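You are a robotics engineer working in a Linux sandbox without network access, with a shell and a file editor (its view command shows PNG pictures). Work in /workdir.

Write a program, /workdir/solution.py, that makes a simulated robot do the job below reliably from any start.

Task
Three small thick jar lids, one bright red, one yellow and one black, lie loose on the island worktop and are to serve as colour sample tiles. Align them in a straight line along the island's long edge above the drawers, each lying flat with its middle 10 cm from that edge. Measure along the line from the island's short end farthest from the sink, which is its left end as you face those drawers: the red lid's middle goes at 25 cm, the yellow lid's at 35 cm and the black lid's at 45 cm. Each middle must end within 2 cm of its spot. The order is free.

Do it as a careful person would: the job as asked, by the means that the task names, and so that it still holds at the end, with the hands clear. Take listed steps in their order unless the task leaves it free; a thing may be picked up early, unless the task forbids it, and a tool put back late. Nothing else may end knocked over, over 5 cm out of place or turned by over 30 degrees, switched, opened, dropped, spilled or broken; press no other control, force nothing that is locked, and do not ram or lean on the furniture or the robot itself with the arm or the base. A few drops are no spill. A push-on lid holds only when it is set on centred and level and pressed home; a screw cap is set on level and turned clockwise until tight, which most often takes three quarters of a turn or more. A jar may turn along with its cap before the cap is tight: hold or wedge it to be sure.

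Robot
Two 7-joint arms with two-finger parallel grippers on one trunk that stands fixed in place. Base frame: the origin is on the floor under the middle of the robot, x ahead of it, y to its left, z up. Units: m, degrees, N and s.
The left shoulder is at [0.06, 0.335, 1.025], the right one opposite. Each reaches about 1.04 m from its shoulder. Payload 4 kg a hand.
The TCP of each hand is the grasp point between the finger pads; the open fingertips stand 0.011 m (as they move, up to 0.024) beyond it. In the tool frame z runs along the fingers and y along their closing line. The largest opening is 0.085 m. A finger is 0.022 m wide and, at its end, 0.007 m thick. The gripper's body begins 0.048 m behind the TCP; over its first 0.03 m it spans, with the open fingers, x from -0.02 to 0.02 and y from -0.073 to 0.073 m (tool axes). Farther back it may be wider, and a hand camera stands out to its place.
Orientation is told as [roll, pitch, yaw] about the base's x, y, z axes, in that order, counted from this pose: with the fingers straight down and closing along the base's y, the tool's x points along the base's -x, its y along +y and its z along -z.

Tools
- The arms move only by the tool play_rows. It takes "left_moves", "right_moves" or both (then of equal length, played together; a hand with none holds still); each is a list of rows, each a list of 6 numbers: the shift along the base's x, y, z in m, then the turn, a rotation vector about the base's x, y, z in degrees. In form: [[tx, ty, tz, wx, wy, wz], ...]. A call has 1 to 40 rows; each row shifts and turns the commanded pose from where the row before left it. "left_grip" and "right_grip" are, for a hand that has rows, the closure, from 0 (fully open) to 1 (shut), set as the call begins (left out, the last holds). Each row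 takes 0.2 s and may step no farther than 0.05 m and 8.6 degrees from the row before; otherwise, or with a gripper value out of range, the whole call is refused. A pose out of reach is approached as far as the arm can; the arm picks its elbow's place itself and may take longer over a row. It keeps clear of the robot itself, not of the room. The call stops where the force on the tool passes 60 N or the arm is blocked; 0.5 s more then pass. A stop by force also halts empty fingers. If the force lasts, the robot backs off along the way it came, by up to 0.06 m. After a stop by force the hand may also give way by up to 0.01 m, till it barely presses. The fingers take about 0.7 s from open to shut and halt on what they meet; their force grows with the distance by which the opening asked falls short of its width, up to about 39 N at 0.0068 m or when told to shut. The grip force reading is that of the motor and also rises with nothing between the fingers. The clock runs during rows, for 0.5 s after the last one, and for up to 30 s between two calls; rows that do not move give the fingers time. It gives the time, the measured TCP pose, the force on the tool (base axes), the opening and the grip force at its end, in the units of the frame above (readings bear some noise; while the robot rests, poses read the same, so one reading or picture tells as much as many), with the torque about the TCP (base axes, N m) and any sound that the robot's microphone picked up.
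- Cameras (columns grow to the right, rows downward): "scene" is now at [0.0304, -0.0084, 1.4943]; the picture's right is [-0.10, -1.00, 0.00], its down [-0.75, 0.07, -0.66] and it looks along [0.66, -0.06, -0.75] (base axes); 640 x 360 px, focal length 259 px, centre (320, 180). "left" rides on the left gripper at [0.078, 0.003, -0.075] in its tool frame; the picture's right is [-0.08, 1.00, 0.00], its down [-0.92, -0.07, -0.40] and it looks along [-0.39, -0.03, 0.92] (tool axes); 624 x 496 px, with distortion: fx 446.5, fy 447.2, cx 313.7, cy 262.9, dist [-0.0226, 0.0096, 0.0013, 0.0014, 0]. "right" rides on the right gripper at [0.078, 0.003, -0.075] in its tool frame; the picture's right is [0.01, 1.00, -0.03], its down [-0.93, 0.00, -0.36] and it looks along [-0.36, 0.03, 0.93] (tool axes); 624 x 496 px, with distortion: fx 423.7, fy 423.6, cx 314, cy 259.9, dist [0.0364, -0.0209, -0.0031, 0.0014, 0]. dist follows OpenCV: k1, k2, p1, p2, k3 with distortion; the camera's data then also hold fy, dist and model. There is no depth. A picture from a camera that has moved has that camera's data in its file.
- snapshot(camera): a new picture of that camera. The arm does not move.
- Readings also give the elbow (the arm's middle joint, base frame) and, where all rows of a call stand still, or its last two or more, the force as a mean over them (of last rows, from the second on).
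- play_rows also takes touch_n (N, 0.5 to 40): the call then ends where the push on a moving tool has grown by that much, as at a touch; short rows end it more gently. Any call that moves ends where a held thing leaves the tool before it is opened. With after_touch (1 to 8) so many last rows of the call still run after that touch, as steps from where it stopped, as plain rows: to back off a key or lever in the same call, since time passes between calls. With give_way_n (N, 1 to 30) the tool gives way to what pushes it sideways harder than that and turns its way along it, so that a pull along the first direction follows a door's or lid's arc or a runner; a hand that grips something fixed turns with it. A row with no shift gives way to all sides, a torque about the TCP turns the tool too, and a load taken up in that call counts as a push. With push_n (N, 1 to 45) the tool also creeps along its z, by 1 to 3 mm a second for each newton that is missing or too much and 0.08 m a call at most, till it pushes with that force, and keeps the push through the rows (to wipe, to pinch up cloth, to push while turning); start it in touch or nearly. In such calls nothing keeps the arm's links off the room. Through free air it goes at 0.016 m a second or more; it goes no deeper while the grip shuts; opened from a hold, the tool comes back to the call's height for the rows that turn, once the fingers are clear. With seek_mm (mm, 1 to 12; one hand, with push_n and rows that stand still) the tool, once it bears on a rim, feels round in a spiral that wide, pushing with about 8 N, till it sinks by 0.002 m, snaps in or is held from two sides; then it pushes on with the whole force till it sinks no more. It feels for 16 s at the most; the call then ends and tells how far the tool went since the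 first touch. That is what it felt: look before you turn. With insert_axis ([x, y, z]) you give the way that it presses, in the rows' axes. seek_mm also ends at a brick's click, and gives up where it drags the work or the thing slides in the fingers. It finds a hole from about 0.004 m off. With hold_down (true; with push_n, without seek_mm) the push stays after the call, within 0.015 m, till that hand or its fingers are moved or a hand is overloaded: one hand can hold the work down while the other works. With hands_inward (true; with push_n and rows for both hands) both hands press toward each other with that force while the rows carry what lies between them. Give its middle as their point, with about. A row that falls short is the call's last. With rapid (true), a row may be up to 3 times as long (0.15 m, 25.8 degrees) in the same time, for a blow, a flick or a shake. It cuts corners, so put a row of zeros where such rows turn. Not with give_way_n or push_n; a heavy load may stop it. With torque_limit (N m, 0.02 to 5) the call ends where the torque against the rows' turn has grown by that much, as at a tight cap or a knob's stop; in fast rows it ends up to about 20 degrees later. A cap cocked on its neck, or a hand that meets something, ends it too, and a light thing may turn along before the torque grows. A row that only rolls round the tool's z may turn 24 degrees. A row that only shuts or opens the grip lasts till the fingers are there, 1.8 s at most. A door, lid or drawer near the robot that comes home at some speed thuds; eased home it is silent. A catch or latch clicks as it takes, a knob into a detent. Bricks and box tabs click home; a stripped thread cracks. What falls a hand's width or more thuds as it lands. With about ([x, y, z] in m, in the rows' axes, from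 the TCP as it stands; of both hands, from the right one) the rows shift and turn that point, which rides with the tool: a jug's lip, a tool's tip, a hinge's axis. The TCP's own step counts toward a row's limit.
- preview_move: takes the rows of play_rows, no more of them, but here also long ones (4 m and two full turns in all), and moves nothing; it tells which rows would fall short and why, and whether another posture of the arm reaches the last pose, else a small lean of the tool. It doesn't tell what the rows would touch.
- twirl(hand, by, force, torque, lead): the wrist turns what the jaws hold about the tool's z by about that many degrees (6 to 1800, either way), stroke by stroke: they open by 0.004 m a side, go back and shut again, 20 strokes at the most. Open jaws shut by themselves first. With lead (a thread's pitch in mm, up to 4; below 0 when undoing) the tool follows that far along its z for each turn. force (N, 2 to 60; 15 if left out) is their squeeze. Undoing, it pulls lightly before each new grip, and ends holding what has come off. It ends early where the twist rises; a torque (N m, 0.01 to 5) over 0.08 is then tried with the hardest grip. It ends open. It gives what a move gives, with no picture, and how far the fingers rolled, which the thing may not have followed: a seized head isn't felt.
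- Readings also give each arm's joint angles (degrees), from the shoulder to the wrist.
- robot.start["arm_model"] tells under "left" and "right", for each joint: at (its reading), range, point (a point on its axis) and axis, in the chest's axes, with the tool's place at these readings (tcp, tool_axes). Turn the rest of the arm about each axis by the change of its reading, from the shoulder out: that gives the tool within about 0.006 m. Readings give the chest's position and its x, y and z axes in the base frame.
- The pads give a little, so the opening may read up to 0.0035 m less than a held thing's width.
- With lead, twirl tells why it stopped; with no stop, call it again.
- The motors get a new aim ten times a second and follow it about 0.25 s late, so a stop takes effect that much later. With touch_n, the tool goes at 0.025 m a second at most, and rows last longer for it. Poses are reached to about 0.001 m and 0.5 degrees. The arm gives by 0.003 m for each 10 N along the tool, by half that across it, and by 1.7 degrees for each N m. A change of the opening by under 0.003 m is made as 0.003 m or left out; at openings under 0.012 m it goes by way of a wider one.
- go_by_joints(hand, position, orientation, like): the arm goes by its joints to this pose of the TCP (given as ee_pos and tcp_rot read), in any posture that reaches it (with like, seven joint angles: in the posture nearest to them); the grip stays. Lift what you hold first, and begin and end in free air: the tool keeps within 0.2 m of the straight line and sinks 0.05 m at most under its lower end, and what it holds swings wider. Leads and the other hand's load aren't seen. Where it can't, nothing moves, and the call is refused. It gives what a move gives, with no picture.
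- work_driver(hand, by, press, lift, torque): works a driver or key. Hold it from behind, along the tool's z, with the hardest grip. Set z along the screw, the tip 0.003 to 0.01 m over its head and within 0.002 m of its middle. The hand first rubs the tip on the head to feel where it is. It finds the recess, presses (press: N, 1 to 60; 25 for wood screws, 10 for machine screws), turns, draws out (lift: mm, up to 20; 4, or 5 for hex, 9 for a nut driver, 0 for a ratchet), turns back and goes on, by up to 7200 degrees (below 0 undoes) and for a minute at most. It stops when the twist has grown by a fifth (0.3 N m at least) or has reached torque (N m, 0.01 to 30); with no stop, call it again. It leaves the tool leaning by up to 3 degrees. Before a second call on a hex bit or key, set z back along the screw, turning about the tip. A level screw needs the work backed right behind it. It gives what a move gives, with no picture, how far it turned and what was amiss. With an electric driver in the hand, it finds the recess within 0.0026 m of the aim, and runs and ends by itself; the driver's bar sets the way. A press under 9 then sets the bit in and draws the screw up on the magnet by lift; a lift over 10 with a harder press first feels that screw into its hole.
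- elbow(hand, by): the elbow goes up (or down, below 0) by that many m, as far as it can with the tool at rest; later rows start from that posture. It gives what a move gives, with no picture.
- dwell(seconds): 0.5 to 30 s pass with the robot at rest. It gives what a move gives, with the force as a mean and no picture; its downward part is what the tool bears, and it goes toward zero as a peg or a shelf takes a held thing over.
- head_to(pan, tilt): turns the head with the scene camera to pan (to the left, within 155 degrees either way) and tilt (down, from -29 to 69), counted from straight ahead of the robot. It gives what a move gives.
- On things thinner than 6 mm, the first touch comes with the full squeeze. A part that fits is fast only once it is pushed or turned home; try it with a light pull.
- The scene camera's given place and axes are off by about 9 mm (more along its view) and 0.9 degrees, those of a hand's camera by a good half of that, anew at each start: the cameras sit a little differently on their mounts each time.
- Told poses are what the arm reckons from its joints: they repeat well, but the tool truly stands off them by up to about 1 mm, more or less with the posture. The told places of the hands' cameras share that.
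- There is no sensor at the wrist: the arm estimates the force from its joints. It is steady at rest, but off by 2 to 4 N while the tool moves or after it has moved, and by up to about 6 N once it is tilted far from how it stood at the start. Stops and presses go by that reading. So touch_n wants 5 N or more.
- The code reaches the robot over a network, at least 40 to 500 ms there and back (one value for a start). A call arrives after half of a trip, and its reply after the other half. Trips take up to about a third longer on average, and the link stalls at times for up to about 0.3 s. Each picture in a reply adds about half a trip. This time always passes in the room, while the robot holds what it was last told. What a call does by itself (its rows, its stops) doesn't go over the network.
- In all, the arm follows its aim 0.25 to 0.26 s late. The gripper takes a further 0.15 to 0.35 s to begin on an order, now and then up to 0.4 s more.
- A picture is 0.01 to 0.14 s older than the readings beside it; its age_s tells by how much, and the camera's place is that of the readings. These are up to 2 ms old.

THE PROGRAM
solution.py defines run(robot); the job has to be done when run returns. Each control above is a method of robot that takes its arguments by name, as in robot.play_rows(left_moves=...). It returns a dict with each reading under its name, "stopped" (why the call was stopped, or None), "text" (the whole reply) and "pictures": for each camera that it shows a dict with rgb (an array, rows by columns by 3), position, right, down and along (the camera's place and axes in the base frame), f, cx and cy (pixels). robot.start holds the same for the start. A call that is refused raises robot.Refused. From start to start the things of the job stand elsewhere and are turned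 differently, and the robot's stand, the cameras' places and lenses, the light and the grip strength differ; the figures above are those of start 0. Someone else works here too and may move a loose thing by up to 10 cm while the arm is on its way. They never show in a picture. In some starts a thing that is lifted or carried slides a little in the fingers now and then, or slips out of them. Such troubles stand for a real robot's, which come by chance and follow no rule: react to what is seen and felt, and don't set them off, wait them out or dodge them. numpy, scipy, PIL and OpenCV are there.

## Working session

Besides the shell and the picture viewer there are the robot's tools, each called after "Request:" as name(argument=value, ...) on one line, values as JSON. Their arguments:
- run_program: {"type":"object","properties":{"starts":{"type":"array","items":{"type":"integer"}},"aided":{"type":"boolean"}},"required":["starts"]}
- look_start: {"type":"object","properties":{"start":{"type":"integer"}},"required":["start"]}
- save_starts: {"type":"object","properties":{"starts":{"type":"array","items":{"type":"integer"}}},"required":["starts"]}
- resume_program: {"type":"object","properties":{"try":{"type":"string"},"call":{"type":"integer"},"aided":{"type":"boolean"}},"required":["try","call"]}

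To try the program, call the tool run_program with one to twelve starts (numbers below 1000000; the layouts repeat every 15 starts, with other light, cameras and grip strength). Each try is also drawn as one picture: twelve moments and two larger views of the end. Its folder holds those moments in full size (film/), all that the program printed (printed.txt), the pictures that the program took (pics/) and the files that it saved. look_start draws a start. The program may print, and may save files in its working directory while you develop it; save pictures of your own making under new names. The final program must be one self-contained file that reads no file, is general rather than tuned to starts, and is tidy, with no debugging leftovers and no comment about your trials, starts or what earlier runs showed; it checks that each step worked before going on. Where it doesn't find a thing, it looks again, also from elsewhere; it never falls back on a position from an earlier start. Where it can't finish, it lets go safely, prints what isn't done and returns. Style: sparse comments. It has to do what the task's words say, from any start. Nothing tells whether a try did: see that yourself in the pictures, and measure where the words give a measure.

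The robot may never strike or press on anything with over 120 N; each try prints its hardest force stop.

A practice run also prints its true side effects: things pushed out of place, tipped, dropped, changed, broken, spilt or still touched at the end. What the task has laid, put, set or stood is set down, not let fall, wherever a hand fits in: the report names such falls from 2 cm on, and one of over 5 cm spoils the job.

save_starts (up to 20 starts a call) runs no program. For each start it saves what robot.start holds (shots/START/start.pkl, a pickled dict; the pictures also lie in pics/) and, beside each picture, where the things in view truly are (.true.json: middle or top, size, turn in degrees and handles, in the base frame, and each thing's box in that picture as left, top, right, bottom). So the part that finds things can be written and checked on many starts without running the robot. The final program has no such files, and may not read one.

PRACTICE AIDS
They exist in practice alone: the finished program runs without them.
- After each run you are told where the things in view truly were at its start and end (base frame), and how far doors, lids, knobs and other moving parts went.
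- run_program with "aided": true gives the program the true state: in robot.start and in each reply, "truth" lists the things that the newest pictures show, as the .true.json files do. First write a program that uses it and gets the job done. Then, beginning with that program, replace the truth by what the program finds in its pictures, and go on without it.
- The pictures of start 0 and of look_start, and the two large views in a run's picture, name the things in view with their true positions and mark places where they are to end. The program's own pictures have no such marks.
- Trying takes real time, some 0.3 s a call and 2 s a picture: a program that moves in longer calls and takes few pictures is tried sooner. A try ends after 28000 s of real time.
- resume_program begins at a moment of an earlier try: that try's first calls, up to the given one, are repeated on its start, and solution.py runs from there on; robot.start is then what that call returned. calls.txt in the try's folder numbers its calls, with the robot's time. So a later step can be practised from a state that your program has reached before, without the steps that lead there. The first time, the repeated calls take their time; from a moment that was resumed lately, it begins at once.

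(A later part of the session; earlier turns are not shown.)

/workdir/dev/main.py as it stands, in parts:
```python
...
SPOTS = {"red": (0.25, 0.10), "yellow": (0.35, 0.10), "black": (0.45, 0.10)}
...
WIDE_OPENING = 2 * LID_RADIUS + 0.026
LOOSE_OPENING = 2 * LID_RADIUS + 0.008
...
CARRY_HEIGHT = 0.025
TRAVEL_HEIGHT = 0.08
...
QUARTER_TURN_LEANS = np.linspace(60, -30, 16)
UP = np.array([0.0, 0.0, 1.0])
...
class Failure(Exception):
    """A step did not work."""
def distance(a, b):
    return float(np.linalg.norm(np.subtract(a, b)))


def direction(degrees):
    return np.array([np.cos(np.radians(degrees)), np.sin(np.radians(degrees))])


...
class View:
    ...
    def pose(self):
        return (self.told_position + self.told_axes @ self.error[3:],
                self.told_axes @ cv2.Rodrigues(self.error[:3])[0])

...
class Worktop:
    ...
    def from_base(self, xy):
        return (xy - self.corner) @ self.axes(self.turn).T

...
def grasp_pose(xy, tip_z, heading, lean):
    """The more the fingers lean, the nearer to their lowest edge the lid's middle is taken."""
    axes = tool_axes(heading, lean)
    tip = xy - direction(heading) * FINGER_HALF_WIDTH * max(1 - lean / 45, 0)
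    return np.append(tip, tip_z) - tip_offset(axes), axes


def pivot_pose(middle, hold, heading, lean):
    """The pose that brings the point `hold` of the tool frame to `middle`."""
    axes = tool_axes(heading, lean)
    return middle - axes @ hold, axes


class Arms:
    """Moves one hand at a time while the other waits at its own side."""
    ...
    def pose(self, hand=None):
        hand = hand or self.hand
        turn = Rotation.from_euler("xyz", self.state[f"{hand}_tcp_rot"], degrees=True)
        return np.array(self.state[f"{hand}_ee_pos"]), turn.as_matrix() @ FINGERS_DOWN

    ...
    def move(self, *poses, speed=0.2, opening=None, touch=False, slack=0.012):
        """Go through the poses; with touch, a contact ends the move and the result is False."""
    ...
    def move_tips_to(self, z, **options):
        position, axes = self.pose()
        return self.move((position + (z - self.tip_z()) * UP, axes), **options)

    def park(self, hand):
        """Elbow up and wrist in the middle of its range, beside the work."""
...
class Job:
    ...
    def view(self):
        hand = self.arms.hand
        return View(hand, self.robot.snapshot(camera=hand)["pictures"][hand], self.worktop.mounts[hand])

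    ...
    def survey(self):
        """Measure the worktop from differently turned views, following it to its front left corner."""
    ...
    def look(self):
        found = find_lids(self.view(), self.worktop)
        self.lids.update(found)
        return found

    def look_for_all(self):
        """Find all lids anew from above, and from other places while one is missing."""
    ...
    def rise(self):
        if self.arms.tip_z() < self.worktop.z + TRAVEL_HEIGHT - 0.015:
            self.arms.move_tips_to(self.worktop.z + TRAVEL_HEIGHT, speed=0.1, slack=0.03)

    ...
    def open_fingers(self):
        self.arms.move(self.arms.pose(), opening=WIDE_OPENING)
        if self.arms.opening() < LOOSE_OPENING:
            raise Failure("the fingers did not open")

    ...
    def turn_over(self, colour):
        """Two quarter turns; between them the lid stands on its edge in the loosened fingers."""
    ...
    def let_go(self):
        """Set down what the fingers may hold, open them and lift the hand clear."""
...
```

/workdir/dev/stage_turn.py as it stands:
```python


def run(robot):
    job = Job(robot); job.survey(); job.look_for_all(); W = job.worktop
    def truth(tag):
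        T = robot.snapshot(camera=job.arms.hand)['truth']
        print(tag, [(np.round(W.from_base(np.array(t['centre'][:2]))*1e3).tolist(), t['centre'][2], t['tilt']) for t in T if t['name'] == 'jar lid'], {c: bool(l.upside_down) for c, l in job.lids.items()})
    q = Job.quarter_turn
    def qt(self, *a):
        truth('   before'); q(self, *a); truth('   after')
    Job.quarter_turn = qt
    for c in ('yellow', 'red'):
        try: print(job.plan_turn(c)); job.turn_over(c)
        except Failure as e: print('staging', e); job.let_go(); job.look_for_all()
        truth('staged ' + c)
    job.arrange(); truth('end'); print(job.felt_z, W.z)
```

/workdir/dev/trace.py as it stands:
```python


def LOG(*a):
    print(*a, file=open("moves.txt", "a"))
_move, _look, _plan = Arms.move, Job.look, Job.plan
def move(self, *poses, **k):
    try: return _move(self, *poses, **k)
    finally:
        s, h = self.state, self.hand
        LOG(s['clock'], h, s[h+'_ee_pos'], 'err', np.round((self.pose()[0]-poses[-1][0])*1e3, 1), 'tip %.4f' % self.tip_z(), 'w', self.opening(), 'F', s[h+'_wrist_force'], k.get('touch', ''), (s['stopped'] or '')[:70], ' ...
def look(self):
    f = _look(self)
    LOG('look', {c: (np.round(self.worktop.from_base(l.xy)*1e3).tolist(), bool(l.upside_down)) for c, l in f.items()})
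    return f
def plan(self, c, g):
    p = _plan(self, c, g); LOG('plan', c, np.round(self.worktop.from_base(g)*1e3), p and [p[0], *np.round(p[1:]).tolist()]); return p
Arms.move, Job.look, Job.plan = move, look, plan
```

View /workdir/dev/m.png

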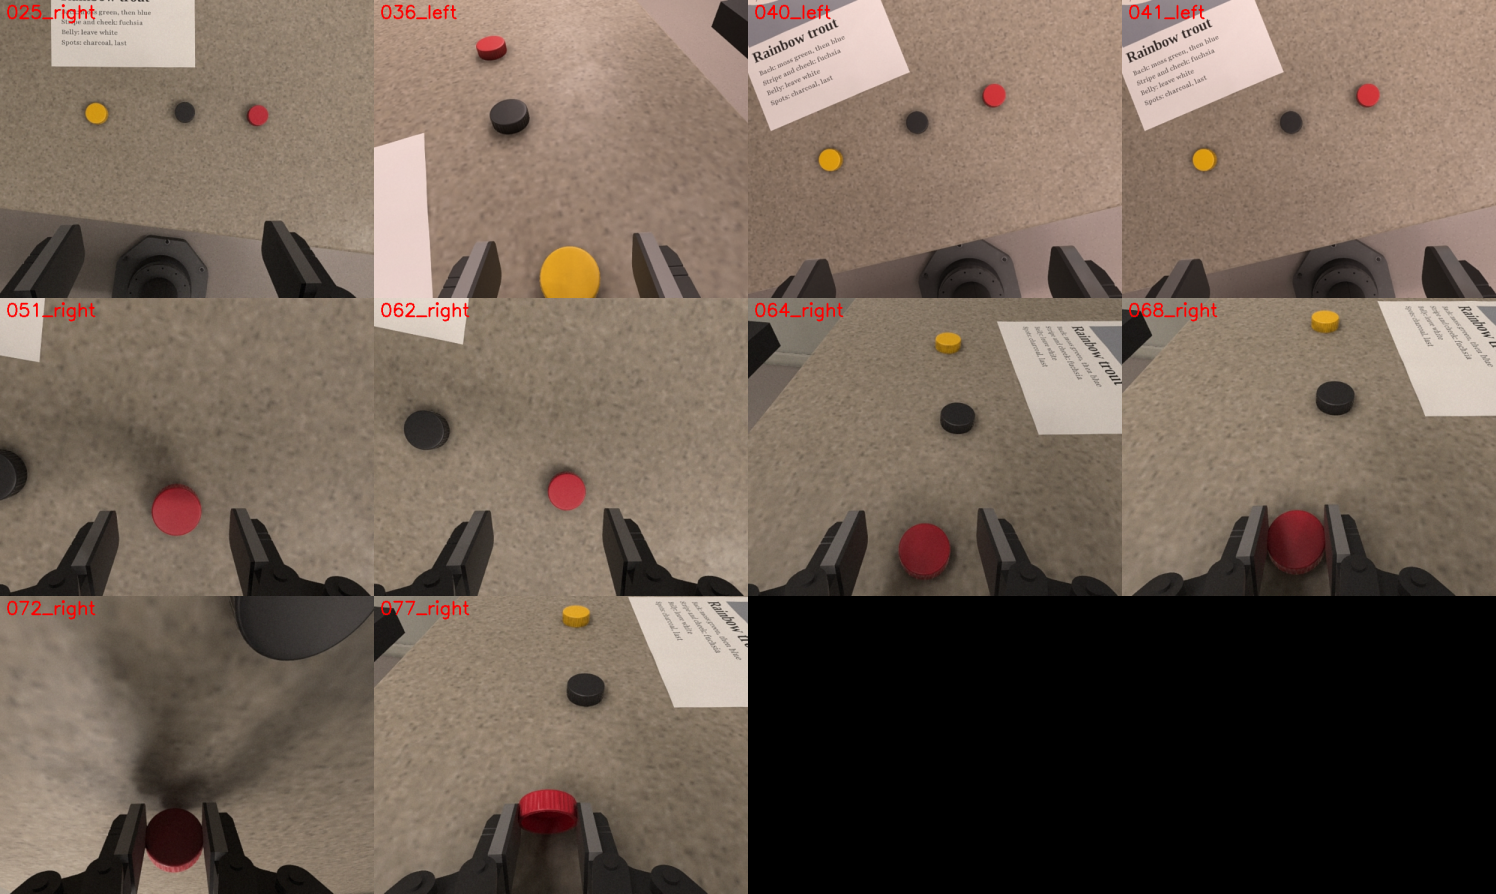

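View /workdir/runs/007_start0/film.png

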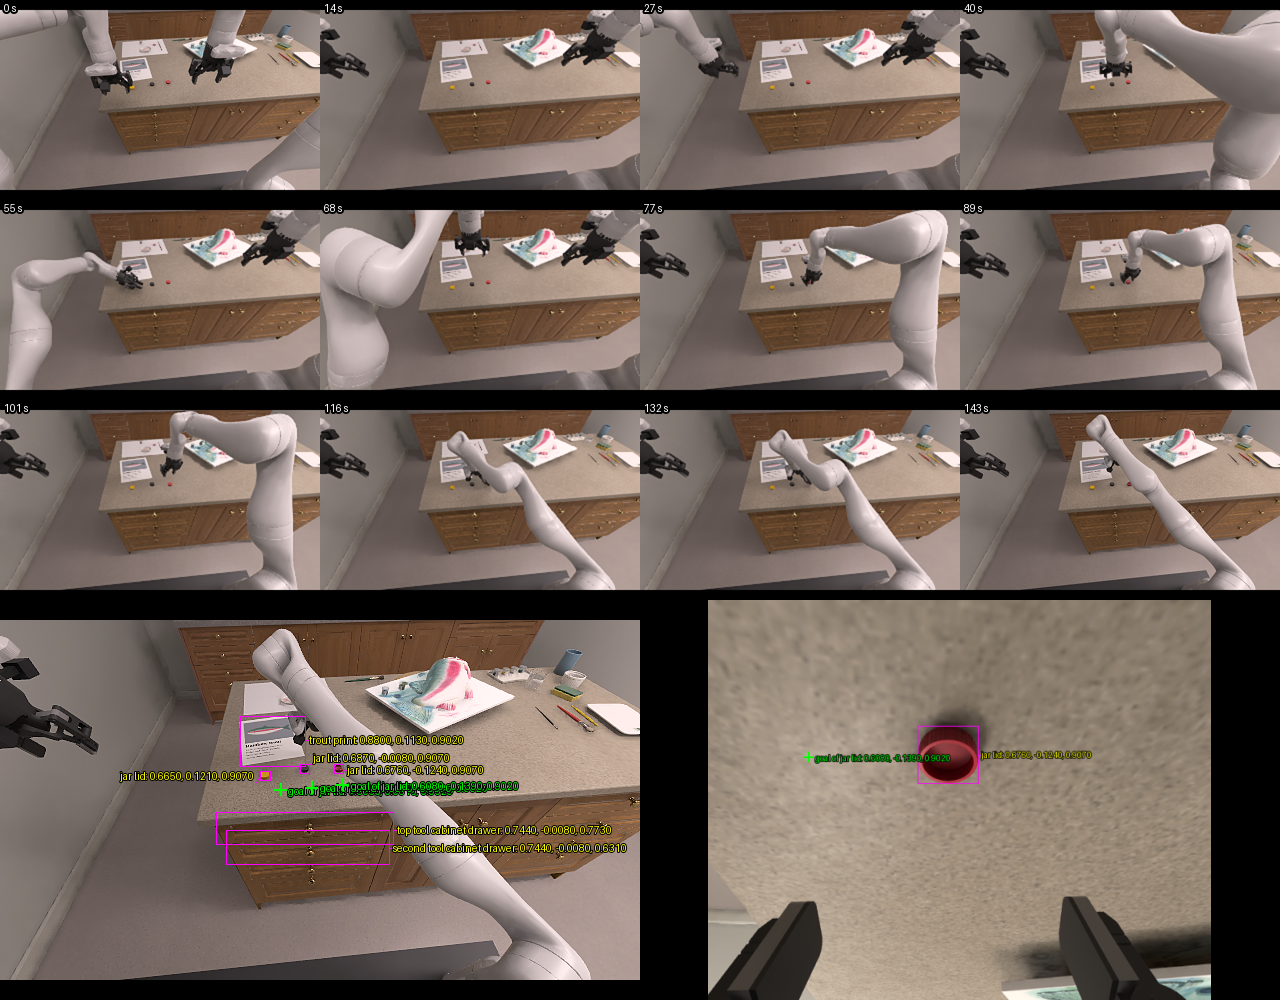

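```bash
cd /workdir && cat > dev/ed.py <<'E'
class Ed:
    def __init__(s,f='/workdir/dev/main.py'): s.f=f; s.s=open(f).read()
    def rep(s,a,b):
        assert s.s.count(a)==1,(s.s.count(a),a); s.s=s.s.replace(a,b)
    def block(s,a,b,new):
        i=s.s.index(a); j=s.s.index(b,i) if b else len(s.s); s.s=s.s[:i]+new+s.s[j:]
    def save(s): open(s.f,'w').write(s.s)
E
grep -n "behind\|arms.park" dev/main.py; PYTHONPATH=dev python - <<'E'
from ed import Ed
e=Ed()
e.rep('''        arms.move(grasp_pose(lid.xy, self.worktop.z + TRAVEL_HEIGHT, heading, lean),
                  grasp_pose(lid.xy, z + CARRY_HEIGHT, heading, lean), opening=WIDE_OPENING)
''','''        behind = lid.xy - direction(heading) * 0.025 * (lean / 60) ** 2
        arms.move(*(grasp_pose(behind, z + up, heading, lean) for up in (TRAVEL_HEIGHT, CARRY_HEIGHT)),
                  opening=WIDE_OPENING)
''')
e.block('    def release(self','    def transfer','''    def open_fingers(self):
        self.arms.move(self.arms.pose(), opening=WIDE_OPENING)
        if self.arms.opening() < LOOSE_OPENING:
            raise Failure("the fingers did not open")

    def check_set_down(self, colour):
        self.rise()
        if colour not in self.look():
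            raise Failure(f"the {colour} lid is not seen where it was set down")

''')
e.rep('''lid is to go")
        self.release(colour)
''','''lid is to go")
        self.open_fingers()
        self.check_set_down(colour)
''')
e.rep('''        self.release(colour)
''','''        self.open_fingers()
        arms.move(*(pivot_pose(middle + 0.012 * UP, hold, heading, lean) for lean in (QUARTER_TURN_LEANS[-1], 20)))
        self.check_set_down(colour)
''')
e.rep('''                arms.move_tips_to(z, touch=True)
            arms.move(arms.pose(), opening=WIDE_OPENING)
''','''                arms.move_tips_to(z, touch=True)
            self.open_fingers()
''')
e.rep('''                self.let_go()
                self.misses''','''                self.let_go()
                self.arms.park(self.arms.hand)
                self.misses''')
e.save()
E
cat dev/main.py dev/trace.py dev/stage_turn.py > solution.py; python -c "import solution"
```

```text
437:        arms.park("right")
438:        arms.park("left")
```

Request:
run_program(starts=[0,18,25,27], aided=true)

```text
start 0: the program ran to its end; ended at 375 s after 181 calls; force stops 0; side effects: none; picture: runs/008_start0/film.png
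truly, at the start (base frame, m): jar lid middle [0.698, -0.118, 0.907], turned -89.0 degrees; jar lid middle [0.665, 0.121, 0.907], turned -89.0 degrees; jar lid middle [0.687, -0.008, 0.907], turned -89.0 degrees
truly, at the end (base frame, m): jar lid middle [0.607, 0.06, 0.907], turned -27.0 degrees; jar lid middle [0.607, -0.041, 0.907], turned -113.0 degrees; jar lid middle [0.607, -0.143, 0.907], turned -98.0 degrees; trout print middle [0.88, 0.113, 0.902], its own corners [[0.726, 0.199, 0.902], [0.759, -0.014, 0.902], [1.034, 0.027, 0.902], [1.002, 0.241, 0.902]], 100% lying open; top tool cabinet drawer middle [0.744, -0.008, 0.773], slid to 0.0 (shut 0.0, open 0.475)
truly, parts that move: top tool cabinet drawer slides from 0 (shut) to 475 (open) mm: 0 at the start, 0 to 0 on the way, 0 at the end; second tool cabinet drawer slides from 0 (shut) to 475 (open) mm: 0 at the start, 0 to 0 on the way, 0 at the end; third tool cabinet drawer slides from 0 (shut) to 475 (open) mm: 0 at the start, 0 to 0 on the way, 0 at the end
191.0], 0.907, 0), ([192.0, 159.0], 0.919, 90), ([318.0, 181.0], 0.907, 0)] {'black': False, 'yellow': False, 'red': False}
   before [([428.0, 191.0], 0.907, 0), ([193.0, 160.0], 0.916, 90), ([318.0, 181.0], 0.907, 0)] {'black': False, 'yellow': False, 'red': False}
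   after [([428.0, 191.0], 0.907, 0), ([191.0, 160.0], 0.907, 178), ([318.0, 181.0], 0.907, 0)] {'black': False, 'yellow': False, 'red': False}
staged yellow [([428.0, 191.0], 0.907, 0), ([190.0, 150.0], 0.907, 180), ([318.0, 181.0], 0.907, 0)] {'black': False, 'yellow': True, 'red': False}
(array([ 0.67175497, -0.11556989]), 'right', np.float64(99.09474795496054))
   before [([425.0, 165.0], 0.907, 0), ([190.0, 150.0], 0.907, 180), ([318.0, 181.0], 0.907, 0)] {'black': False, 'yellow': False, 'red': False}
   after [([421.0, 164.0], 0.921, 90), ([190.0, 150.0], 0.907, 180), ([318.0, 181.0], 0.907, 0)] {'black': False, 'yellow': False, 'red': False}
staging the red lid is not in the fingers
staged red [([400.0, 164.0], 0.907, 180), ([190.0, 150.0], 0.907, 180), ([318.0, 181.0], 0.907, 0)] {'yellow': True, 'red': True, 'black': False}
   before [([400.0, 164.0], 0.907, 180), ([190.0, 150.0], 0.907, 180), ([318.0, 181.0], 0.907, 0)] {'yellow': True, 'red': False, 'black': False}
   after [([400.0, 164.0], 0.907, 180), ([192.0, 149.0], 0.919, 91), ([318.0, 181.0], 0.907, 0)] {'yellow': True, 'red': False, 'black': False}
   before [([400.0, 164.0], 0.907, 180), ([195.0, 150.0], 0.917, 90), ([318.0, 181.0], 0.907, 0)] {'yellow': True, 'red': False, 'black': False}
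   after [([400.0, 164.0], 0.907, 180), ([193.0, 150.0], 0.907, 1), ([318.0, 181.0], 0.907, 0)] {'yellow': True, 'red': False, 'black': False}
   before [([400.0, 165.0], 0.907, 180), ([350.0, 101.0], 0.907, 0), ([318.0, 181.0], 0.907, 0)] {'yellow': False, 'red': True, 'black': False}
   after [([397.0, 165.0], 0.919, 90), ([350.0, 101.0], 0.907, 0), ([318.0, 181.0], 0.907, 0)] {'yellow': False, 'red': True, 'black': False}
   before [([395.0, 165.0], 0.917, 92), ([350.0, 101.0], 0.907, 0), ([318.0, 181.0], 0.907, 0)] {'yellow': False, 'red': True, 'black': False}
   after [([397.0, 164.0], 0.908, 2), ([350.0, 101.0], 0.907, 0), ([318.0, 181.0], 0.907, 0)] {'yellow': False, 'red': True, 'black': False}
end [([249.0, 102.0], 0.907, 0), ([350.0, 101.0], 0.907, 0), ([452.0, 100.0], 0.907, 0)] {'yellow': False, 'black': False, 'red': False}
{'left': np.float64(0.9012140228574592), 'right': np.float64(0.9009863706775398)} 0.8987600132570593

start 18: the program ran to its end; ended at 284 s after 139 calls; force stops 0; side effects: none; picture: runs/008_start18/film.png
truly, at the start (base frame, m): jar lid middle [0.779, -0.083, 0.896], turned -84.0 degrees; jar lid middle [0.725, 0.153, 0.896], turned -84.0 degrees; jar lid middle [0.758, 0.025, 0.896], turned -84.0 degrees
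truly, at the end (base frame, m): jar lid middle [0.671, 0.084, 0.896], turned -69.0 degrees; jar lid middle [0.682, -0.016, 0.896], turned -52.0 degrees; jar lid middle [0.691, -0.113, 0.896], turned -96.0 degrees; trout print middle [0.94, 0.164, 0.89], its own corners [[0.779, 0.236, 0.89], [0.83, 0.026, 0.89], [1.101, 0.092, 0.891], [1.05, 0.302, 0.891]], 100% lying open; top tool cabinet drawer middle [0.815, 0.031, 0.761], slid to 0.0 (shut 0.0, open 0.475)
truly, parts that move: top tool cabinet drawer slides from 0 (shut) to 475 (open) mm: 0 at the start, 0 to 0 on the way, 0 at the end; second tool cabinet drawer slides from 0 (shut) to 475 (open) mm: 0 at the start, 0 to 0 on the way, 0 at the end; third tool cabinet drawer slides from 0 (shut) to 475 (open) mm: 0 at the start, 0 to 0 on the way, 0 at the end
(array([0.69071536, 0.18677324]), 'left', np.float64(-93.23036974695532))
   before [([427.0, 191.0], 0.896, 0), ([150.0, 130.0], 0.896, 0), ([318.0, 181.0], 0.896, 0)] {'black': False, 'yellow': False, 'red': False}
   after [([427.0, 191.0], 0.896, 0), ([154.0, 131.0], 0.908, 89), ([318.0, 181.0], 0.896, 0)] {'black': False, 'yellow': False, 'red': False}
   before [([427.0, 191.0], 0.896, 0), ([153.0, 130.0], 0.905, 90), ([318.0, 181.0], 0.896, 0)] {'black': False, 'yellow': False, 'red': False}
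   after [([427.0, 191.0], 0.896, 0), ([155.0, 130.0], 0.896, 179), ([318.0, 181.0], 0.896, 0)] {'black': False, 'yellow': False, 'red': False}
staged yellow [([427.0, 191.0], 0.896, 0), ([155.0, 130.0], 0.896, 180), ([318.0, 181.0], 0.896, 0)] {'black': False, 'yellow': True, 'red': False}
(array([ 0.69876505, -0.18933872]), 'right', np.float64(92.87946301403304))
staging the red lid does not lie as it was seen
staged red [([427.0, 191.0], 0.896, 0), ([155.0, 130.0], 0.896, 180), ([318.0, 181.0], 0.896, 0)] {'yellow': True, 'black': False, 'red': False}
   before [([427.0, 191.0], 0.896, 0), ([155.0, 130.0], 0.896, 180), ([318.0, 181.0], 0.896, 0)] {'yellow': True, 'black': False, 'red': False}
   after [([427.0, 191.0], 0.896, 0), ([157.0, 130.0], 0.906, 87), ([318.0, 181.0], 0.896, 0)] {'yellow': True, 'black': False, 'red': False}
Looking again: the yellow lid is not in the fingers
   before [([427.0, 191.0], 0.896, 0), ([145.0, 140.0], 0.896, 180), ([318.0, 181.0], 0.896, 0)] {'yellow': True, 'black': False, 'red': False}
   after [([427.0, 191.0], 0.896, 0), ([148.0, 139.0], 0.906, 90), ([318.0, 181.0], 0.896, 0)] {'yellow': True, 'black': False, 'red': False}
   before [([427.0, 191.0], 0.896, 0), ([149.0, 139.0], 0.905, 90), ([318.0, 181.0], 0.896, 0)] {'yellow': True, 'black': False, 'red': False}
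   after [([427.0, 191.0], 0.896, 0), ([147.0, 140.0], 0.896, 0), ([318.0, 181.0], 0.896, 0)] {'yellow': True, 'black': False, 'red': False}
end [([250.0, 100.0], 0.896, 0), ([351.0, 101.0], 0.896, 0), ([448.0, 100.0], 0.896, 0)] {'black': False, 'yellow': False, 'red': False}
{'left': np.float64(0.8891942365429462), 'right': np.float64(0.8894815557223463)} 0.8872412410825877

start 25: the program ran to its end; ended at 245 s after 123 calls; force stops 0; side effects: none; picture: runs/008_start25/film.png
truly, at the start (base frame, m): jar lid middle [0.75, -0.151, 0.913], turned -95.0 degrees; jar lid middle [0.74, 0.09, 0.913], turned -95.0 degrees; jar lid middle [0.749, -0.041, 0.913], turned -95.0 degrees
truly, at the end (base frame, m): jar lid middle [0.674, 0.036, 0.913], turned -76.0 degrees; jar lid middle [0.667, -0.064, 0.913], turned -113.0 degrees; jar lid middle [0.66, -0.165, 0.913], turned -106.0 degrees; trout print middle [0.953, 0.063, 0.907], its own corners [[0.808, 0.163, 0.907], [0.82, -0.053, 0.907], [1.099, -0.037, 0.908], [1.086, 0.179, 0.908]], 100% lying open; top tool cabinet drawer middle [0.806, -0.046, 0.778], slid to 0.0 (shut 0.0, open 0.475)
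truly, parts that move: top tool cabinet drawer slides from 0 (shut) to 475 (open) mm: 0 at the start, 0 to 0 on the way, 0 at the end; second tool cabinet drawer slides from 0 (shut) to 475 (open) mm: 0 at the start, 0 to 0 on the way, 0 at the end; third tool cabinet drawer slides from 0 (shut) to 475 (open) mm: 0 at the start, 0 to 0 on the way, 0 at the end
(array([0.68035826, 0.13535216]), 'left', np.float64(-107.85657732792998))
   before [([431.0, 189.0], 0.913, 0), ([149.0, 101.0], 0.913, 0), ([321.0, 181.0], 0.913, 0)] {'black': False, 'yellow': False, 'red': False}
   after [([431.0, 189.0], 0.913, 0), ([150.0, 101.0], 0.922, 89), ([321.0, 181.0], 0.913, 0)] {'black': False, 'yellow': False, 'red': False}
   before [([431.0, 189.0], 0.913, 0), ([150.0, 100.0], 0.922, 90), ([321.0, 181.0], 0.913, 0)] {'black': False, 'yellow': False, 'red': False}
   after [([431.0, 189.0], 0.913, 0), ([149.0, 100.0], 0.913, 177), ([321.0, 181.0], 0.913, 0)] {'black': False, 'yellow': False, 'red': False}
staged yellow [([431.0, 189.0], 0.913, 0), ([149.0, 100.0], 0.913, 180), ([321.0, 181.0], 0.913, 0)] {'black': False, 'yellow': True, 'red': False}
(array([ 0.68935824, -0.16600974]), 'right', np.float64(94.39360045490145))
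staging the red lid does not lie as it was seen
staged red [([431.0, 189.0], 0.913, 0), ([149.0, 100.0], 0.913, 180), ([321.0, 181.0], 0.913, 0)] {'yellow': True, 'black': False, 'red': False}
   before [([431.0, 189.0], 0.913, 0), ([150.0, 101.0], 0.913, 180), ([321.0, 181.0], 0.913, 0)] {'yellow': True, 'black': False, 'red': False}
   after [([431.0, 189.0], 0.913, 0), ([149.0, 100.0], 0.922, 90), ([321.0, 181.0], 0.913, 0)] {'yellow': True, 'black': False, 'red': False}
   before [([431.0, 189.0], 0.913, 0), ([149.0, 101.0], 0.922, 90), ([321.0, 181.0], 0.913, 0)] {'yellow': True, 'black': False, 'red': False}
   after [([431.0, 189.0], 0.913, 0), ([149.0, 101.0], 0.913, 0), ([321.0, 181.0], 0.913, 0)] {'yellow': True, 'black': False, 'red': False}
end [([250.0, 101.0], 0.913, 0), ([350.0, 101.0], 0.913, 0), ([451.0, 101.0], 0.913, 0)] {'yellow': False, 'black': False, 'red': False}
{'left': np.float64(0.906732662115794), 'right': np.float64(0.9057595708513011)} 0.9085769622825492

start 27: the program ran to its end; ended at 366 s after 175 calls; force stops 0; side effects: none; picture: runs/008_start27/film.png
truly, at the start (base frame, m): jar lid middle [0.687, -0.126, 0.911], turned -91.0 degrees; jar lid middle [0.662, 0.115, 0.911], turned -91.0 degrees; jar lid middle [0.679, -0.016, 0.911], turned -91.0 degrees
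truly, at the end (base frame, m): jar lid middle [0.597, 0.058, 0.911], turned -111.0 degrees; jar lid middle [0.598, -0.045, 0.911], turned -118.0 degrees; jar lid middle [0.595, -0.144, 0.911], turned -98.0 degrees; trout print middle [0.877, 0.1, 0.906], its own corners [[0.726, 0.191, 0.906], [0.751, -0.023, 0.906], [1.028, 0.009, 0.906], [1.003, 0.224, 0.906]], 100% lying open; top tool cabinet drawer middle [0.737, -0.017, 0.777], slid to 0.0 (shut 0.0, open 0.475)
truly, parts that move: top tool cabinet drawer slides from 0 (shut) to 475 (open) mm: 0 at the start, 0 to 0 on the way, 0 at the end; second tool cabinet drawer slides from 0 (shut) to 475 (open) mm: 0 at the start, 0 to 0 on the way, 0 at the end; third tool cabinet drawer slides from 0 (shut) to 475 (open) mm: 0 at the start, 0 to 0 on the way, 0 at the end
 0.92, 90), ([187.0, 161.0], 0.911, 180), ([319.0, 181.0], 0.911, 0)] {'yellow': True, 'black': False, 'red': False}
   before [([429.0, 164.0], 0.92, 90), ([187.0, 161.0], 0.911, 180), ([319.0, 181.0], 0.911, 0)] {'yellow': True, 'black': False, 'red': False}
   after [([429.0, 164.0], 0.911, 179), ([187.0, 161.0], 0.911, 180), ([319.0, 181.0], 0.911, 0)] {'yellow': True, 'black': False, 'red': False}
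staged red [([429.0, 164.0], 0.911, 180), ([187.0, 161.0], 0.911, 180), ([319.0, 181.0], 0.911, 0)] {'yellow': True, 'black': False, 'red': True}
   before [([429.0, 164.0], 0.911, 180), ([187.0, 162.0], 0.911, 180), ([319.0, 181.0], 0.911, 0)] {'yellow': True, 'red': True, 'black': False}
   after [([429.0, 164.0], 0.911, 180), ([183.0, 163.0], 0.92, 87), ([319.0, 181.0], 0.911, 0)] {'yellow': True, 'red': True, 'black': False}
   before [([429.0, 164.0], 0.911, 180), ([182.0, 164.0], 0.92, 90), ([319.0, 181.0], 0.911, 0)] {'yellow': True, 'red': True, 'black': False}
   after [([429.0, 164.0], 0.911, 180), ([183.0, 163.0], 0.912, 3), ([319.0, 181.0], 0.911, 0)] {'yellow': True, 'red': True, 'black': False}
   before [([429.0, 165.0], 0.911, 180), ([183.0, 163.0], 0.911, 0), ([319.0, 181.0], 0.911, 0)] {'yellow': False, 'red': True, 'black': False}
   after [([432.0, 165.0], 0.92, 90), ([183.0, 163.0], 0.911, 0), ([319.0, 181.0], 0.911, 0)] {'yellow': False, 'red': True, 'black': False}
   before [([454.0, 168.0], 0.911, 180), ([183.0, 163.0], 0.911, 0), ([319.0, 181.0], 0.911, 0)] {'yellow': False, 'red': True, 'black': False}
   after [([442.0, 166.0], 0.932, 90), ([183.0, 163.0], 0.911, 0), ([319.0, 181.0], 0.911, 0)] {'yellow': False, 'red': True, 'black': False}
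   before [([462.0, 168.0], 0.911, 180), ([183.0, 163.0], 0.911, 0), ([319.0, 181.0], 0.911, 0)] {'yellow': False, 'red': True, 'black': False}
   after [([463.0, 167.0], 0.92, 90), ([183.0, 163.0], 0.911, 0), ([319.0, 181.0], 0.911, 0)] {'yellow': False, 'red': True, 'black': False}
   before [([463.0, 168.0], 0.921, 90), ([183.0, 163.0], 0.911, 0), ([319.0, 181.0], 0.911, 0)] {'yellow': False, 'red': True, 'black': False}
   after [([463.0, 168.0], 0.911, 2), ([183.0, 163.0], 0.911, 0), ([319.0, 181.0], 0.911, 0)] {'yellow': False, 'red': True, 'black': False}
end [([247.0, 97.0], 0.911, 0), ([350.0, 100.0], 0.911, 0), ([449.0, 99.0], 0.911, 0)] {'yellow': False, 'black': False, 'red': False}
{'left': np.float64(0.9052316009729237), 'right': np.float64(0.9048207706729345)} 0.9117364743730978
```

```bash
cd /workdir && for s in 18 25; do grep -A12 "plan red" runs/008_start$s/moves.txt | head -12 | cut -c1-200; grep -B3 "plan red" runs/008_start$s/moves.txt | head -3 | cut -c1-200; grep look runs/008_start$s/moves.txt | head -7; done; echo; sed -n 15,29p runs/008_start0/moves.txt | cut -c1-200; cat runs/008_start27/printed.txt | cut -c1-110 | head -12
```

```text
plan red [525. 100.] ['right', 20.0, 20.0, 13.0]
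120.4 right [0.7546, -0.1349, 0.9483] err [-0.  -0.5 -0.3] tip 0.9220 w 0.03 F [0.6, 1.5, -1.5]   J [15.5, 47.3, 1.7, 55.7, -3.8, 57.1, 7.1]
122.8 right [0.7546, -0.1354, 0.9158] err [ 0.  -0.5 27.2] tip 0.8895 w 0.03 F [-0.9, 1.5, 2.0] True stopped in row 2 (right hand): the force on the tool changed by as muc J [15.4, 48.7, 1.5, 58.9, -3
124.0 right [0.7551, -0.1352, 0.9235] err [ 0.5  0.2 -0.3] tip 0.8972 w 0.03 F [-0.7, 1.8, -0.9]   J [15.4, 48.4, 1.5, 58.2, -3.8, 53.6, 7.3]
125.6 right [0.7548, -0.1355, 0.9158] err [-0.3 -0.3 27.2] tip 0.8895 w 0.03 F [-0.6, 2.2, -0.1] True stopped in row 1 (right hand): the force on the tool changed by as muc J [15.2, 48.6, 1.3, 59.3, -
127.5 right [0.7544, -0.1356, 0.993] err [-0.4 -0.1 -0.6] tip 0.9667 w 0.03 F [-0.9, 1.7, -1.9]   J [15.3, 45.8, 1.5, 50.5, -3.5, 63.5, 6.8]
129.3 right [0.7684, -0.074, 0.9445] err [0.3 0.7 0.5] tip 0.9182 w 0.056 F [0.2, 0.7, -2.4]   J [20.7, 53.2, 2.6, 44.3, -2.4, 62.8, 1.4]
look {'red': ([428.0, 191.0], False)}
131.3 right [0.7678, -0.074, 0.993] err [-0.6  0.  -0.5] tip 0.9667 w 0.056 F [-0.4, 1.2, -2.1]   J [20.6, 52.5, 2.7, 36.9, -2.4, 71.0, 1.2]
133.6 right [0.6507, -0.0069, 1.1637] err [ 0.8 -0.7  0.1] tip 1.1373 w 0.0851 F [-1.5, 0.2, -0.9]   J [37.1, 34.8, 9.2, 42.2, 4.5, 78.9, -22.1]
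look {'yellow': ([154.0, 131.0], True), 'black': ([318.0, 180.0], False), 'red': ([426.0, 190.0], False)}
136.3 right [0.6499, -0.0057, 1.1633] err [-0.   0.5 -0.3] tip 1.1369 w 0.0851 F [-0.3, 0.7, -1.3]   J [37.0, 35.3, 9.1, 41.2, 4.3, 79.9, -22.0]
110.0 left [0.6924, 0.1934, 0.937] err [0.4 0.1 0.2] tip 0.9107 w 0.0568 F [-2.0, -0.7, -0.3]   J [-7.0, 54.7, -28.1, 47.7, 3.0, 78.9, 82.9]
111.7 left [0.6925, 0.1934, 0.9938] err [0.1 0.  0.3] tip 0.9675 w 0.0568 F [0.2, 0.5, 1.0]   J [-5.5, 53.3, -28.1, 39.5, 2.7, 88.0, 81.5]
look {'yellow': ([155.0, 130.0], True)}
look {'black': ([317.0, 180.0], False), 'yellow': ([187.0, 161.0], False), 'red': ([426.0, 190.0], False)}
look {'yellow': ([187.0, 160.0], False)}
look {'yellow': ([151.0, 131.0], False)}
look {'yellow': ([154.0, 130.0], False), 'black': ([324.0, 180.0], False), 'red': ([416.0, 187.0], False)}
look {'yellow': ([155.0, 130.0], True)}
look {'red': ([428.0, 191.0], False)}
look {'yellow': ([154.0, 131.0], True), 'black': ([318.0, 180.0], False), 'red': ([426.0, 190.0], False)}
plan red [450. 130.] ['right', 15.0, 16.0, 14.0]
120.3 right [0.7197, -0.1939, 0.9699] err [-0.   0.3  0.3] tip 0.9438 w 0.0304 F [1.8, -0.7, 2.6]   J [15.1, 42.6, 9.2, 59.7, -9.0, 63.0, 9.7]
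123.0 right [0.7197, -0.1944, 0.9318] err [ 0.  -0.5 22.2] tip 0.9057 w 0.0304 F [1.5, -1.6, 3.9] True stopped in row 2 (right hand): the force on the tool changed by as muc J [15.1, 44.0, 8.7, 64.2, 
124.2 right [0.7199, -0.194, 0.9396] err [ 0.2  0.4 -0.2] tip 0.9136 w 0.0304 F [1.1, -1.1, 0.2]   J [15.0, 44.0, 8.7, 62.6, -9.1, 59.1, 10.0]
125.7 right [0.7197, -0.194, 0.9318] err [-0.2  0.  22.2] tip 0.9058 w 0.0304 F [1.4, 1.4, 3.4] True stopped in row 1 (right hand): the force on the tool changed by as muc J [15.0, 44.4, 8.6, 63.3, -9
127.7 right [0.7197, -0.1936, 1.0148] err [0.  0.4 0.2] tip 0.9888 w 0.0304 F [1.3, -0.8, 0.6]   J [14.7, 41.8, 8.9, 52.9, -8.3, 71.0, 8.7]
129.6 right [0.7438, -0.1343, 0.96] err [ 0.2 -0.4  0. ] tip 0.9340 w 0.0563 F [0.5, 1.4, 0.8]   J [19.3, 49.2, 9.0, 48.5, -7.6, 67.6, 3.4]
look {'red': ([433.0, 187.0], False)}
131.6 right [0.7435, -0.1341, 1.0142] err [-0.3  0.2 -0.4] tip 0.9882 w 0.0563 F [1.3, -0.4, 2.2]   J [18.9, 48.6, 9.1, 39.8, -7.4, 76.9, 2.7]
133.8 right [0.6524, -0.0488, 1.1839] err [ 0.3 -0.2  0.2] tip 1.1575 w 0.0853 F [1.7, -0.9, 3.0]   J [33.2, 36.7, 13.3, 33.3, -1.9, 89.6, -16.6]
look {'yellow': ([148.0, 99.0], True), 'black': ([321.0, 181.0], False), 'red': ([431.0, 188.0], False)}
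136.5 right [0.6525, -0.0488, 1.1834] err [ 0.4 -0.2 -0.3] tip 1.1570 w 0.0853 F [0.3, -0.6, 2.2]   J [33.3, 36.8, 13.5, 33.1, -1.8, 89.7, -17.1]
109.8 left [0.6843, 0.1458, 0.9545] err [0.1 0.3 0.2] tip 0.9282 w 0.056 F [1.2, 0.5, 0.1]   J [0.1, 58.0, -26.2, 36.4, 2.0, 89.6, 92.6]
111.7 left [0.6843, 0.1455, 1.015] err [ 0.  -0.3  0.1] tip 0.9887 w 0.056 F [1.2, 0.2, 0.5]   J [2.6, 58.4, -25.8, 23.3, 1.9, 101.4, 91.1]
look {'yellow': ([149.0, 100.0], True)}
look {'black': ([320.0, 180.0], False), 'yellow': ([190.0, 163.0], False), 'red': ([432.0, 190.0], False)}
look {'yellow': ([190.0, 163.0], False)}
look {'yellow': ([149.0, 100.0], False)}
look {'yellow': ([150.0, 101.0], False), 'black': ([324.0, 183.0], False), 'red': ([413.0, 186.0], False)}
look {'yellow': ([149.0, 100.0], True)}
look {'red': ([433.0, 187.0], False)}
look {'yellow': ([148.0, 99.0], True), 'black': ([321.0, 181.0], False), 'red': ([431.0, 188.0], False)}

62.7 left [0.6721, 0.1616, 0.9511] err [-0.3 -0.4  0.2] tip 0.9297 w 0.0564 F [0.6, 2.5, -0.2]   J [-10.8, 62.6, -6.6, 49.3, -50.8, 91.6, 116.1]
look {'yellow': ([191.0, 160.0], False), 'black': ([325.0, 181.0], False), 'red': ([437.0, 192.0], False)}
66.4 left [0.6671, 0.1332, 0.9262] err [0.2 0.2 0.3] tip 0.9046 w 0.0564 F [0.6, 2.7, 0.6] True  J [-8.8, 62.4, -7.2, 54.3, -51.0, 86.0, 118.2]
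68.8 left [0.6671, 0.1331, 0.9253] err [ 0.2  0.1 -0.6] tip 0.9038 w 0.03 F [0.6, 1.4, 0.2]   J [-8.9, 62.8, -7.4, 53.8, -51.0, 86.4, 118.4]
73.8 left [0.6611, 0.0984, 0.938] err [-0.5 -1.2  0.4] tip 0.9117 w 0.03 F [-1.5, -1.5, -1.0]   J [39.7, 64.5, 29.6, 27.6, 2.5, 99.4, 75.7]
75.3 left [0.6615, 0.1003, 0.931] err [-0.1  0.7 -0.6] tip 0.9047 w 0.03 F [-2.7, -0.7, -0.6] True  J [39.8, 64.4, 29.5, 29.1, 2.5, 98.0, 75.5]
78.1 left [0.6615, 0.1003, 0.9312] err [0.  0.  0.2] tip 0.9049 w 0.038 F [-2.7, -0.6, -0.6]   J [39.8, 64.4, 29.5, 29.1, 2.5, 98.0, 75.5]
82.5 left [0.6688, 0.1398, 0.9249] err [ 0.9  0.7 -0.2] tip 0.9033 w 0.038 F [-0.1, 2.9, -0.7]   J [-9.9, 63.3, -8.8, 52.9, -49.4, 86.6, 117.5]
84.9 left [0.6688, 0.1398, 0.9249] err [0. 0. 0.] tip 0.9033 w 0.03 F [-0.2, 2.9, -0.7]   J [-9.9, 63.2, -8.7, 52.9, -49.4, 86.6, 117.4]
89.7 left [0.6632, 0.1088, 0.9454] err [-0.5 -0.5  0.9] tip 0.9191 w 0.03 F [-1.8, -1.1, -0.8]   J [38.9, 62.9, 27.9, 29.5, 4.3, 98.3, 76.2]
91.5 left [0.6634, 0.1095, 0.9314] err [-0.3  0.2  2.4] tip 0.9051 w 0.03 F [-2.9, -1.0, 3.7] True  J [39.3, 63.5, 27.9, 31.1, 4.5, 96.6, 75.1]
94.7 left [0.6634, 0.1094, 0.9314] err [ 0.  -0.1  0. ] tip 0.9051 w 0.056 F [-2.2, -1.2, -0.8]   J [39.2, 63.5, 27.8, 31.0, 4.4, 96.7, 75.2]
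97.5 left [0.6666, 0.1289, 0.9461] err [ 0.5  0.4 -2.7] tip 0.9198 w 0.056 F [0.9, 0.0, -1.0]   J [10.7, 49.8, 5.2, 51.2, -24.3, 80.7, 96.4]
99.3 left [0.6672, 0.129, 1.0053] err [0.6 0.1 0.2] tip 0.9790 w 0.056 F [-0.6, -0.7, -1.8]   J [10.3, 48.7, 4.9, 42.4, -23.7, 89.7, 92.6]
look {'yellow': ([190.0, 151.0], True), 'black': ([317.0, 180.0], False)}
(array([0.66151677, 0.11625189]), 'left', np.float64(-99.98816421996112))
   before [([429.0, 191.0], 0.911, 0), ([189.0, 162.0], 0.911, 0), ([319.0, 181.0], 0.911, 0)] {'yellow': Fals
   after [([429.0, 191.0], 0.911, 0), ([185.0, 163.0], 0.92, 90), ([319.0, 181.0], 0.911, 0)] {'yellow': False
   before [([429.0, 191.0], 0.911, 0), ([186.0, 162.0], 0.921, 90), ([319.0, 181.0], 0.911, 0)] {'yellow': Fal
   after [([429.0, 191.0], 0.911, 0), ([187.0, 161.0], 0.911, 178), ([319.0, 181.0], 0.911, 0)] {'yellow': Fal
staged yellow [([429.0, 191.0], 0.911, 0), ([187.0, 161.0], 0.911, 180), ([319.0, 181.0], 0.911, 0)] {'yellow'
(array([ 0.66116088, -0.12141412]), 'right', np.float64(99.61752910746972))
   before [([426.0, 164.0], 0.911, 0), ([187.0, 161.0], 0.911, 180), ([319.0, 181.0], 0.911, 0)] {'yellow': Tr
   after [([429.0, 164.0], 0.92, 90), ([187.0, 161.0], 0.911, 180), ([319.0, 181.0], 0.911, 0)] {'yellow': Tru
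   before [([429.0, 164.0], 0.92, 90), ([187.0, 161.0], 0.911, 180), ([319.0, 181.0], 0.911, 0)] {'yellow': Tr
   after [([429.0, 164.0], 0.911, 179), ([187.0, 161.0], 0.911, 180), ([319.0, 181.0], 0.911, 0)] {'yellow': T
staged red [([429.0, 164.0], 0.911, 180), ([187.0, 161.0], 0.911, 180), ([319.0, 181.0], 0.911, 0)] {'yellow':
```

```bash
cd /workdir && awk '$1>225 && $1<262' runs/008_start27/moves.txt | cut -c1-130; PYTHONPATH=dev python - <<'E'
from ed import Ed
e=Ed()
e.rep('''    if seen.sum() < 5000:''','''    seen &= np.linalg.norm(points - view.told_position[:2], axis=2) < 1.1 * (view.told_position[2] - worktop.z)
    if seen.sum() < 5000:''')
e.rep('np.linspace(60, -30, 16)','np.linspace(60, -30, 31)')
e.rep('''        self.hand, self.gripping = "left", False
''','''        self.hand, self.gripping, self.pressed_by = "left", False, 0
''')
e.rep('''        rows, (position, axes) = [], self.pose()
''','''        rows, (position, axes) = [], self.pose()
        position, self.pressed_by = position + self.pressed_by, 0
''')
e.rep('''        if distance(self.pose()[0], position) > slack:
            raise Failure(f"the {self.hand} hand fell short of its goal")
''','''        if distance(self.pose()[0], position) > slack:
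            raise Failure(f"the {self.hand} hand fell short of its goal")
        if touch:
            self.pressed_by = position - self.pose()[0]
''')
e.rep('pivot_pose(foot + new_height * UP, hold','pivot_pose(foot + (new_height - 0.003) * UP, hold')
e.rep('''        arms.move(*(pivot_pose(middle + 0.012 * UP, hold, heading, lean) for lean in (QUARTER_TURN_LEANS[-1], 20)))
''','''        arms.move(*(pivot_pose(middle + 0.015 * UP, hold, heading, lean) for lean in QUARTER_TURN_LEANS[:12:-1]),
                  speed=0.05)
''')
e.save()
E
cat > dev/stage_turn.py <<'E'


def run(robot):
    job = Job(robot); job.survey(); job.look_for_all(); W = job.worktop; cur = {}
    def truth(tag):
        T = robot.snapshot(camera=job.arms.hand)['truth']
        t = [t for t in T if t['name'] == 'jar lid'][cur['i']]
        print(tag, '%d,%d,%d,t%d' % (*np.round(W.from_base(np.array(t['centre'][:2]))*1e3), t['centre'][2]*1e3 % 100, t['tilt']), end=' ')
    m = Arms.move
    def mv(self, *p, **k):
        if k.get('opening') == LOOSE_OPENING: truth('a')
        r = m(self, *p, **k)
        if k.get('opening') == LOOSE_OPENING: truth('b'); cur['next'] = 1
        elif cur.pop('next', 0): truth('c')
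        return r
    Arms.move = mv
    for c in ['yellow'] * 4 + ['red'] * 4:
        cur['i'] = list(SPOTS).index(c); job.turns_left[c] = 9
        try: job.turn_over(c)
        except Failure as e: print('!', str(e)[:60], end=' '); job.let_go(); job.arms.park(job.arms.hand); job.look_for_all()
        truth('end'); print(int(job.lids[c].upside_down))
E
cat dev/main.py dev/trace.py dev/stage_turn.py > solution.py; python -c "import solution"
```

```text
229.0 right [0.6664, -0.1638, 0.9544] err [-0.1 -0.1 -0.1] tip 0.9329 w 0.0565 F [1.1, 1.6, 0.5]   J [-9.0, 60.7, -0.7, 52.1, -55.
232.1 right [0.6635, -0.1435, 0.9295] err [ 0.2  0.2 -0. ] tip 0.9080 w 0.0565 F [2.2, 1.2, 1.3] True  J [-7.5, 61.9, -1.4, 54.4, 
234.6 right [0.6636, -0.1436, 0.9298] err [0.3 0.1 0.3] tip 0.9083 w 0.0295 F [2.1, 1.3, 1.5]   J [-7.5, 61.9, -1.4, 54.4, -55.1, 
239.4 right [0.6578, -0.1096, 0.941] err [-0.1 -0.2 -0.1] tip 0.9147 w 0.0295 F [-1.8, 0.1, -1.3]   J [41.5, 62.4, 34.1, 33.3, -0.
240.8 right [0.6583, -0.1095, 0.9394] err [ 0.4 -0.1  4.3] tip 0.9131 w 0.0295 F [-1.9, 0.6, -0.2] True stopped in row 3 (right ha
243.5 right [0.6584, -0.1095, 0.9394] err [0.1 0.  0. ] tip 0.9131 w 0.0382 F [-1.7, 0.4, -0.9]   J [41.0, 63.0, 33.9, 32.2, -0.3,
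247.8 right [0.6641, -0.1497, 0.9287] err [-0.3  0.  -0. ] tip 0.9072 w 0.0382 F [1.7, 0.5, 0.8]   J [-9.4, 62.2, -4.9, 54.4, -52.
250.4 right [0.6641, -0.1497, 0.9287] err [0. 0. 0.] tip 0.9072 w 0.0295 F [1.7, 0.6, 0.7]   J [-9.4, 62.2, -4.8, 54.4, -52.3, 88.
255.0 right [0.6595, -0.1199, 0.9471] err [ 0.3 -0.  -0.1] tip 0.9208 w 0.0295 F [-0.9, 0.2, -0.8]   J [40.1, 61.0, 31.3, 34.5, 2.
256.8 right [0.6593, -0.1208, 0.9313] err [ 0.1 -0.9 -0.4] tip 0.9050 w 0.0295 F [-1.1, -0.7, 0.2] True  J [40.9, 62.1, 33.7, 35.7
259.5 right [0.6593, -0.1207, 0.9313] err [0.  0.1 0. ] tip 0.9050 w 0.0565 F [-0.9, -0.4, -0.3]   J [40.9, 62.1, 33.7, 35.7, -0.1
```

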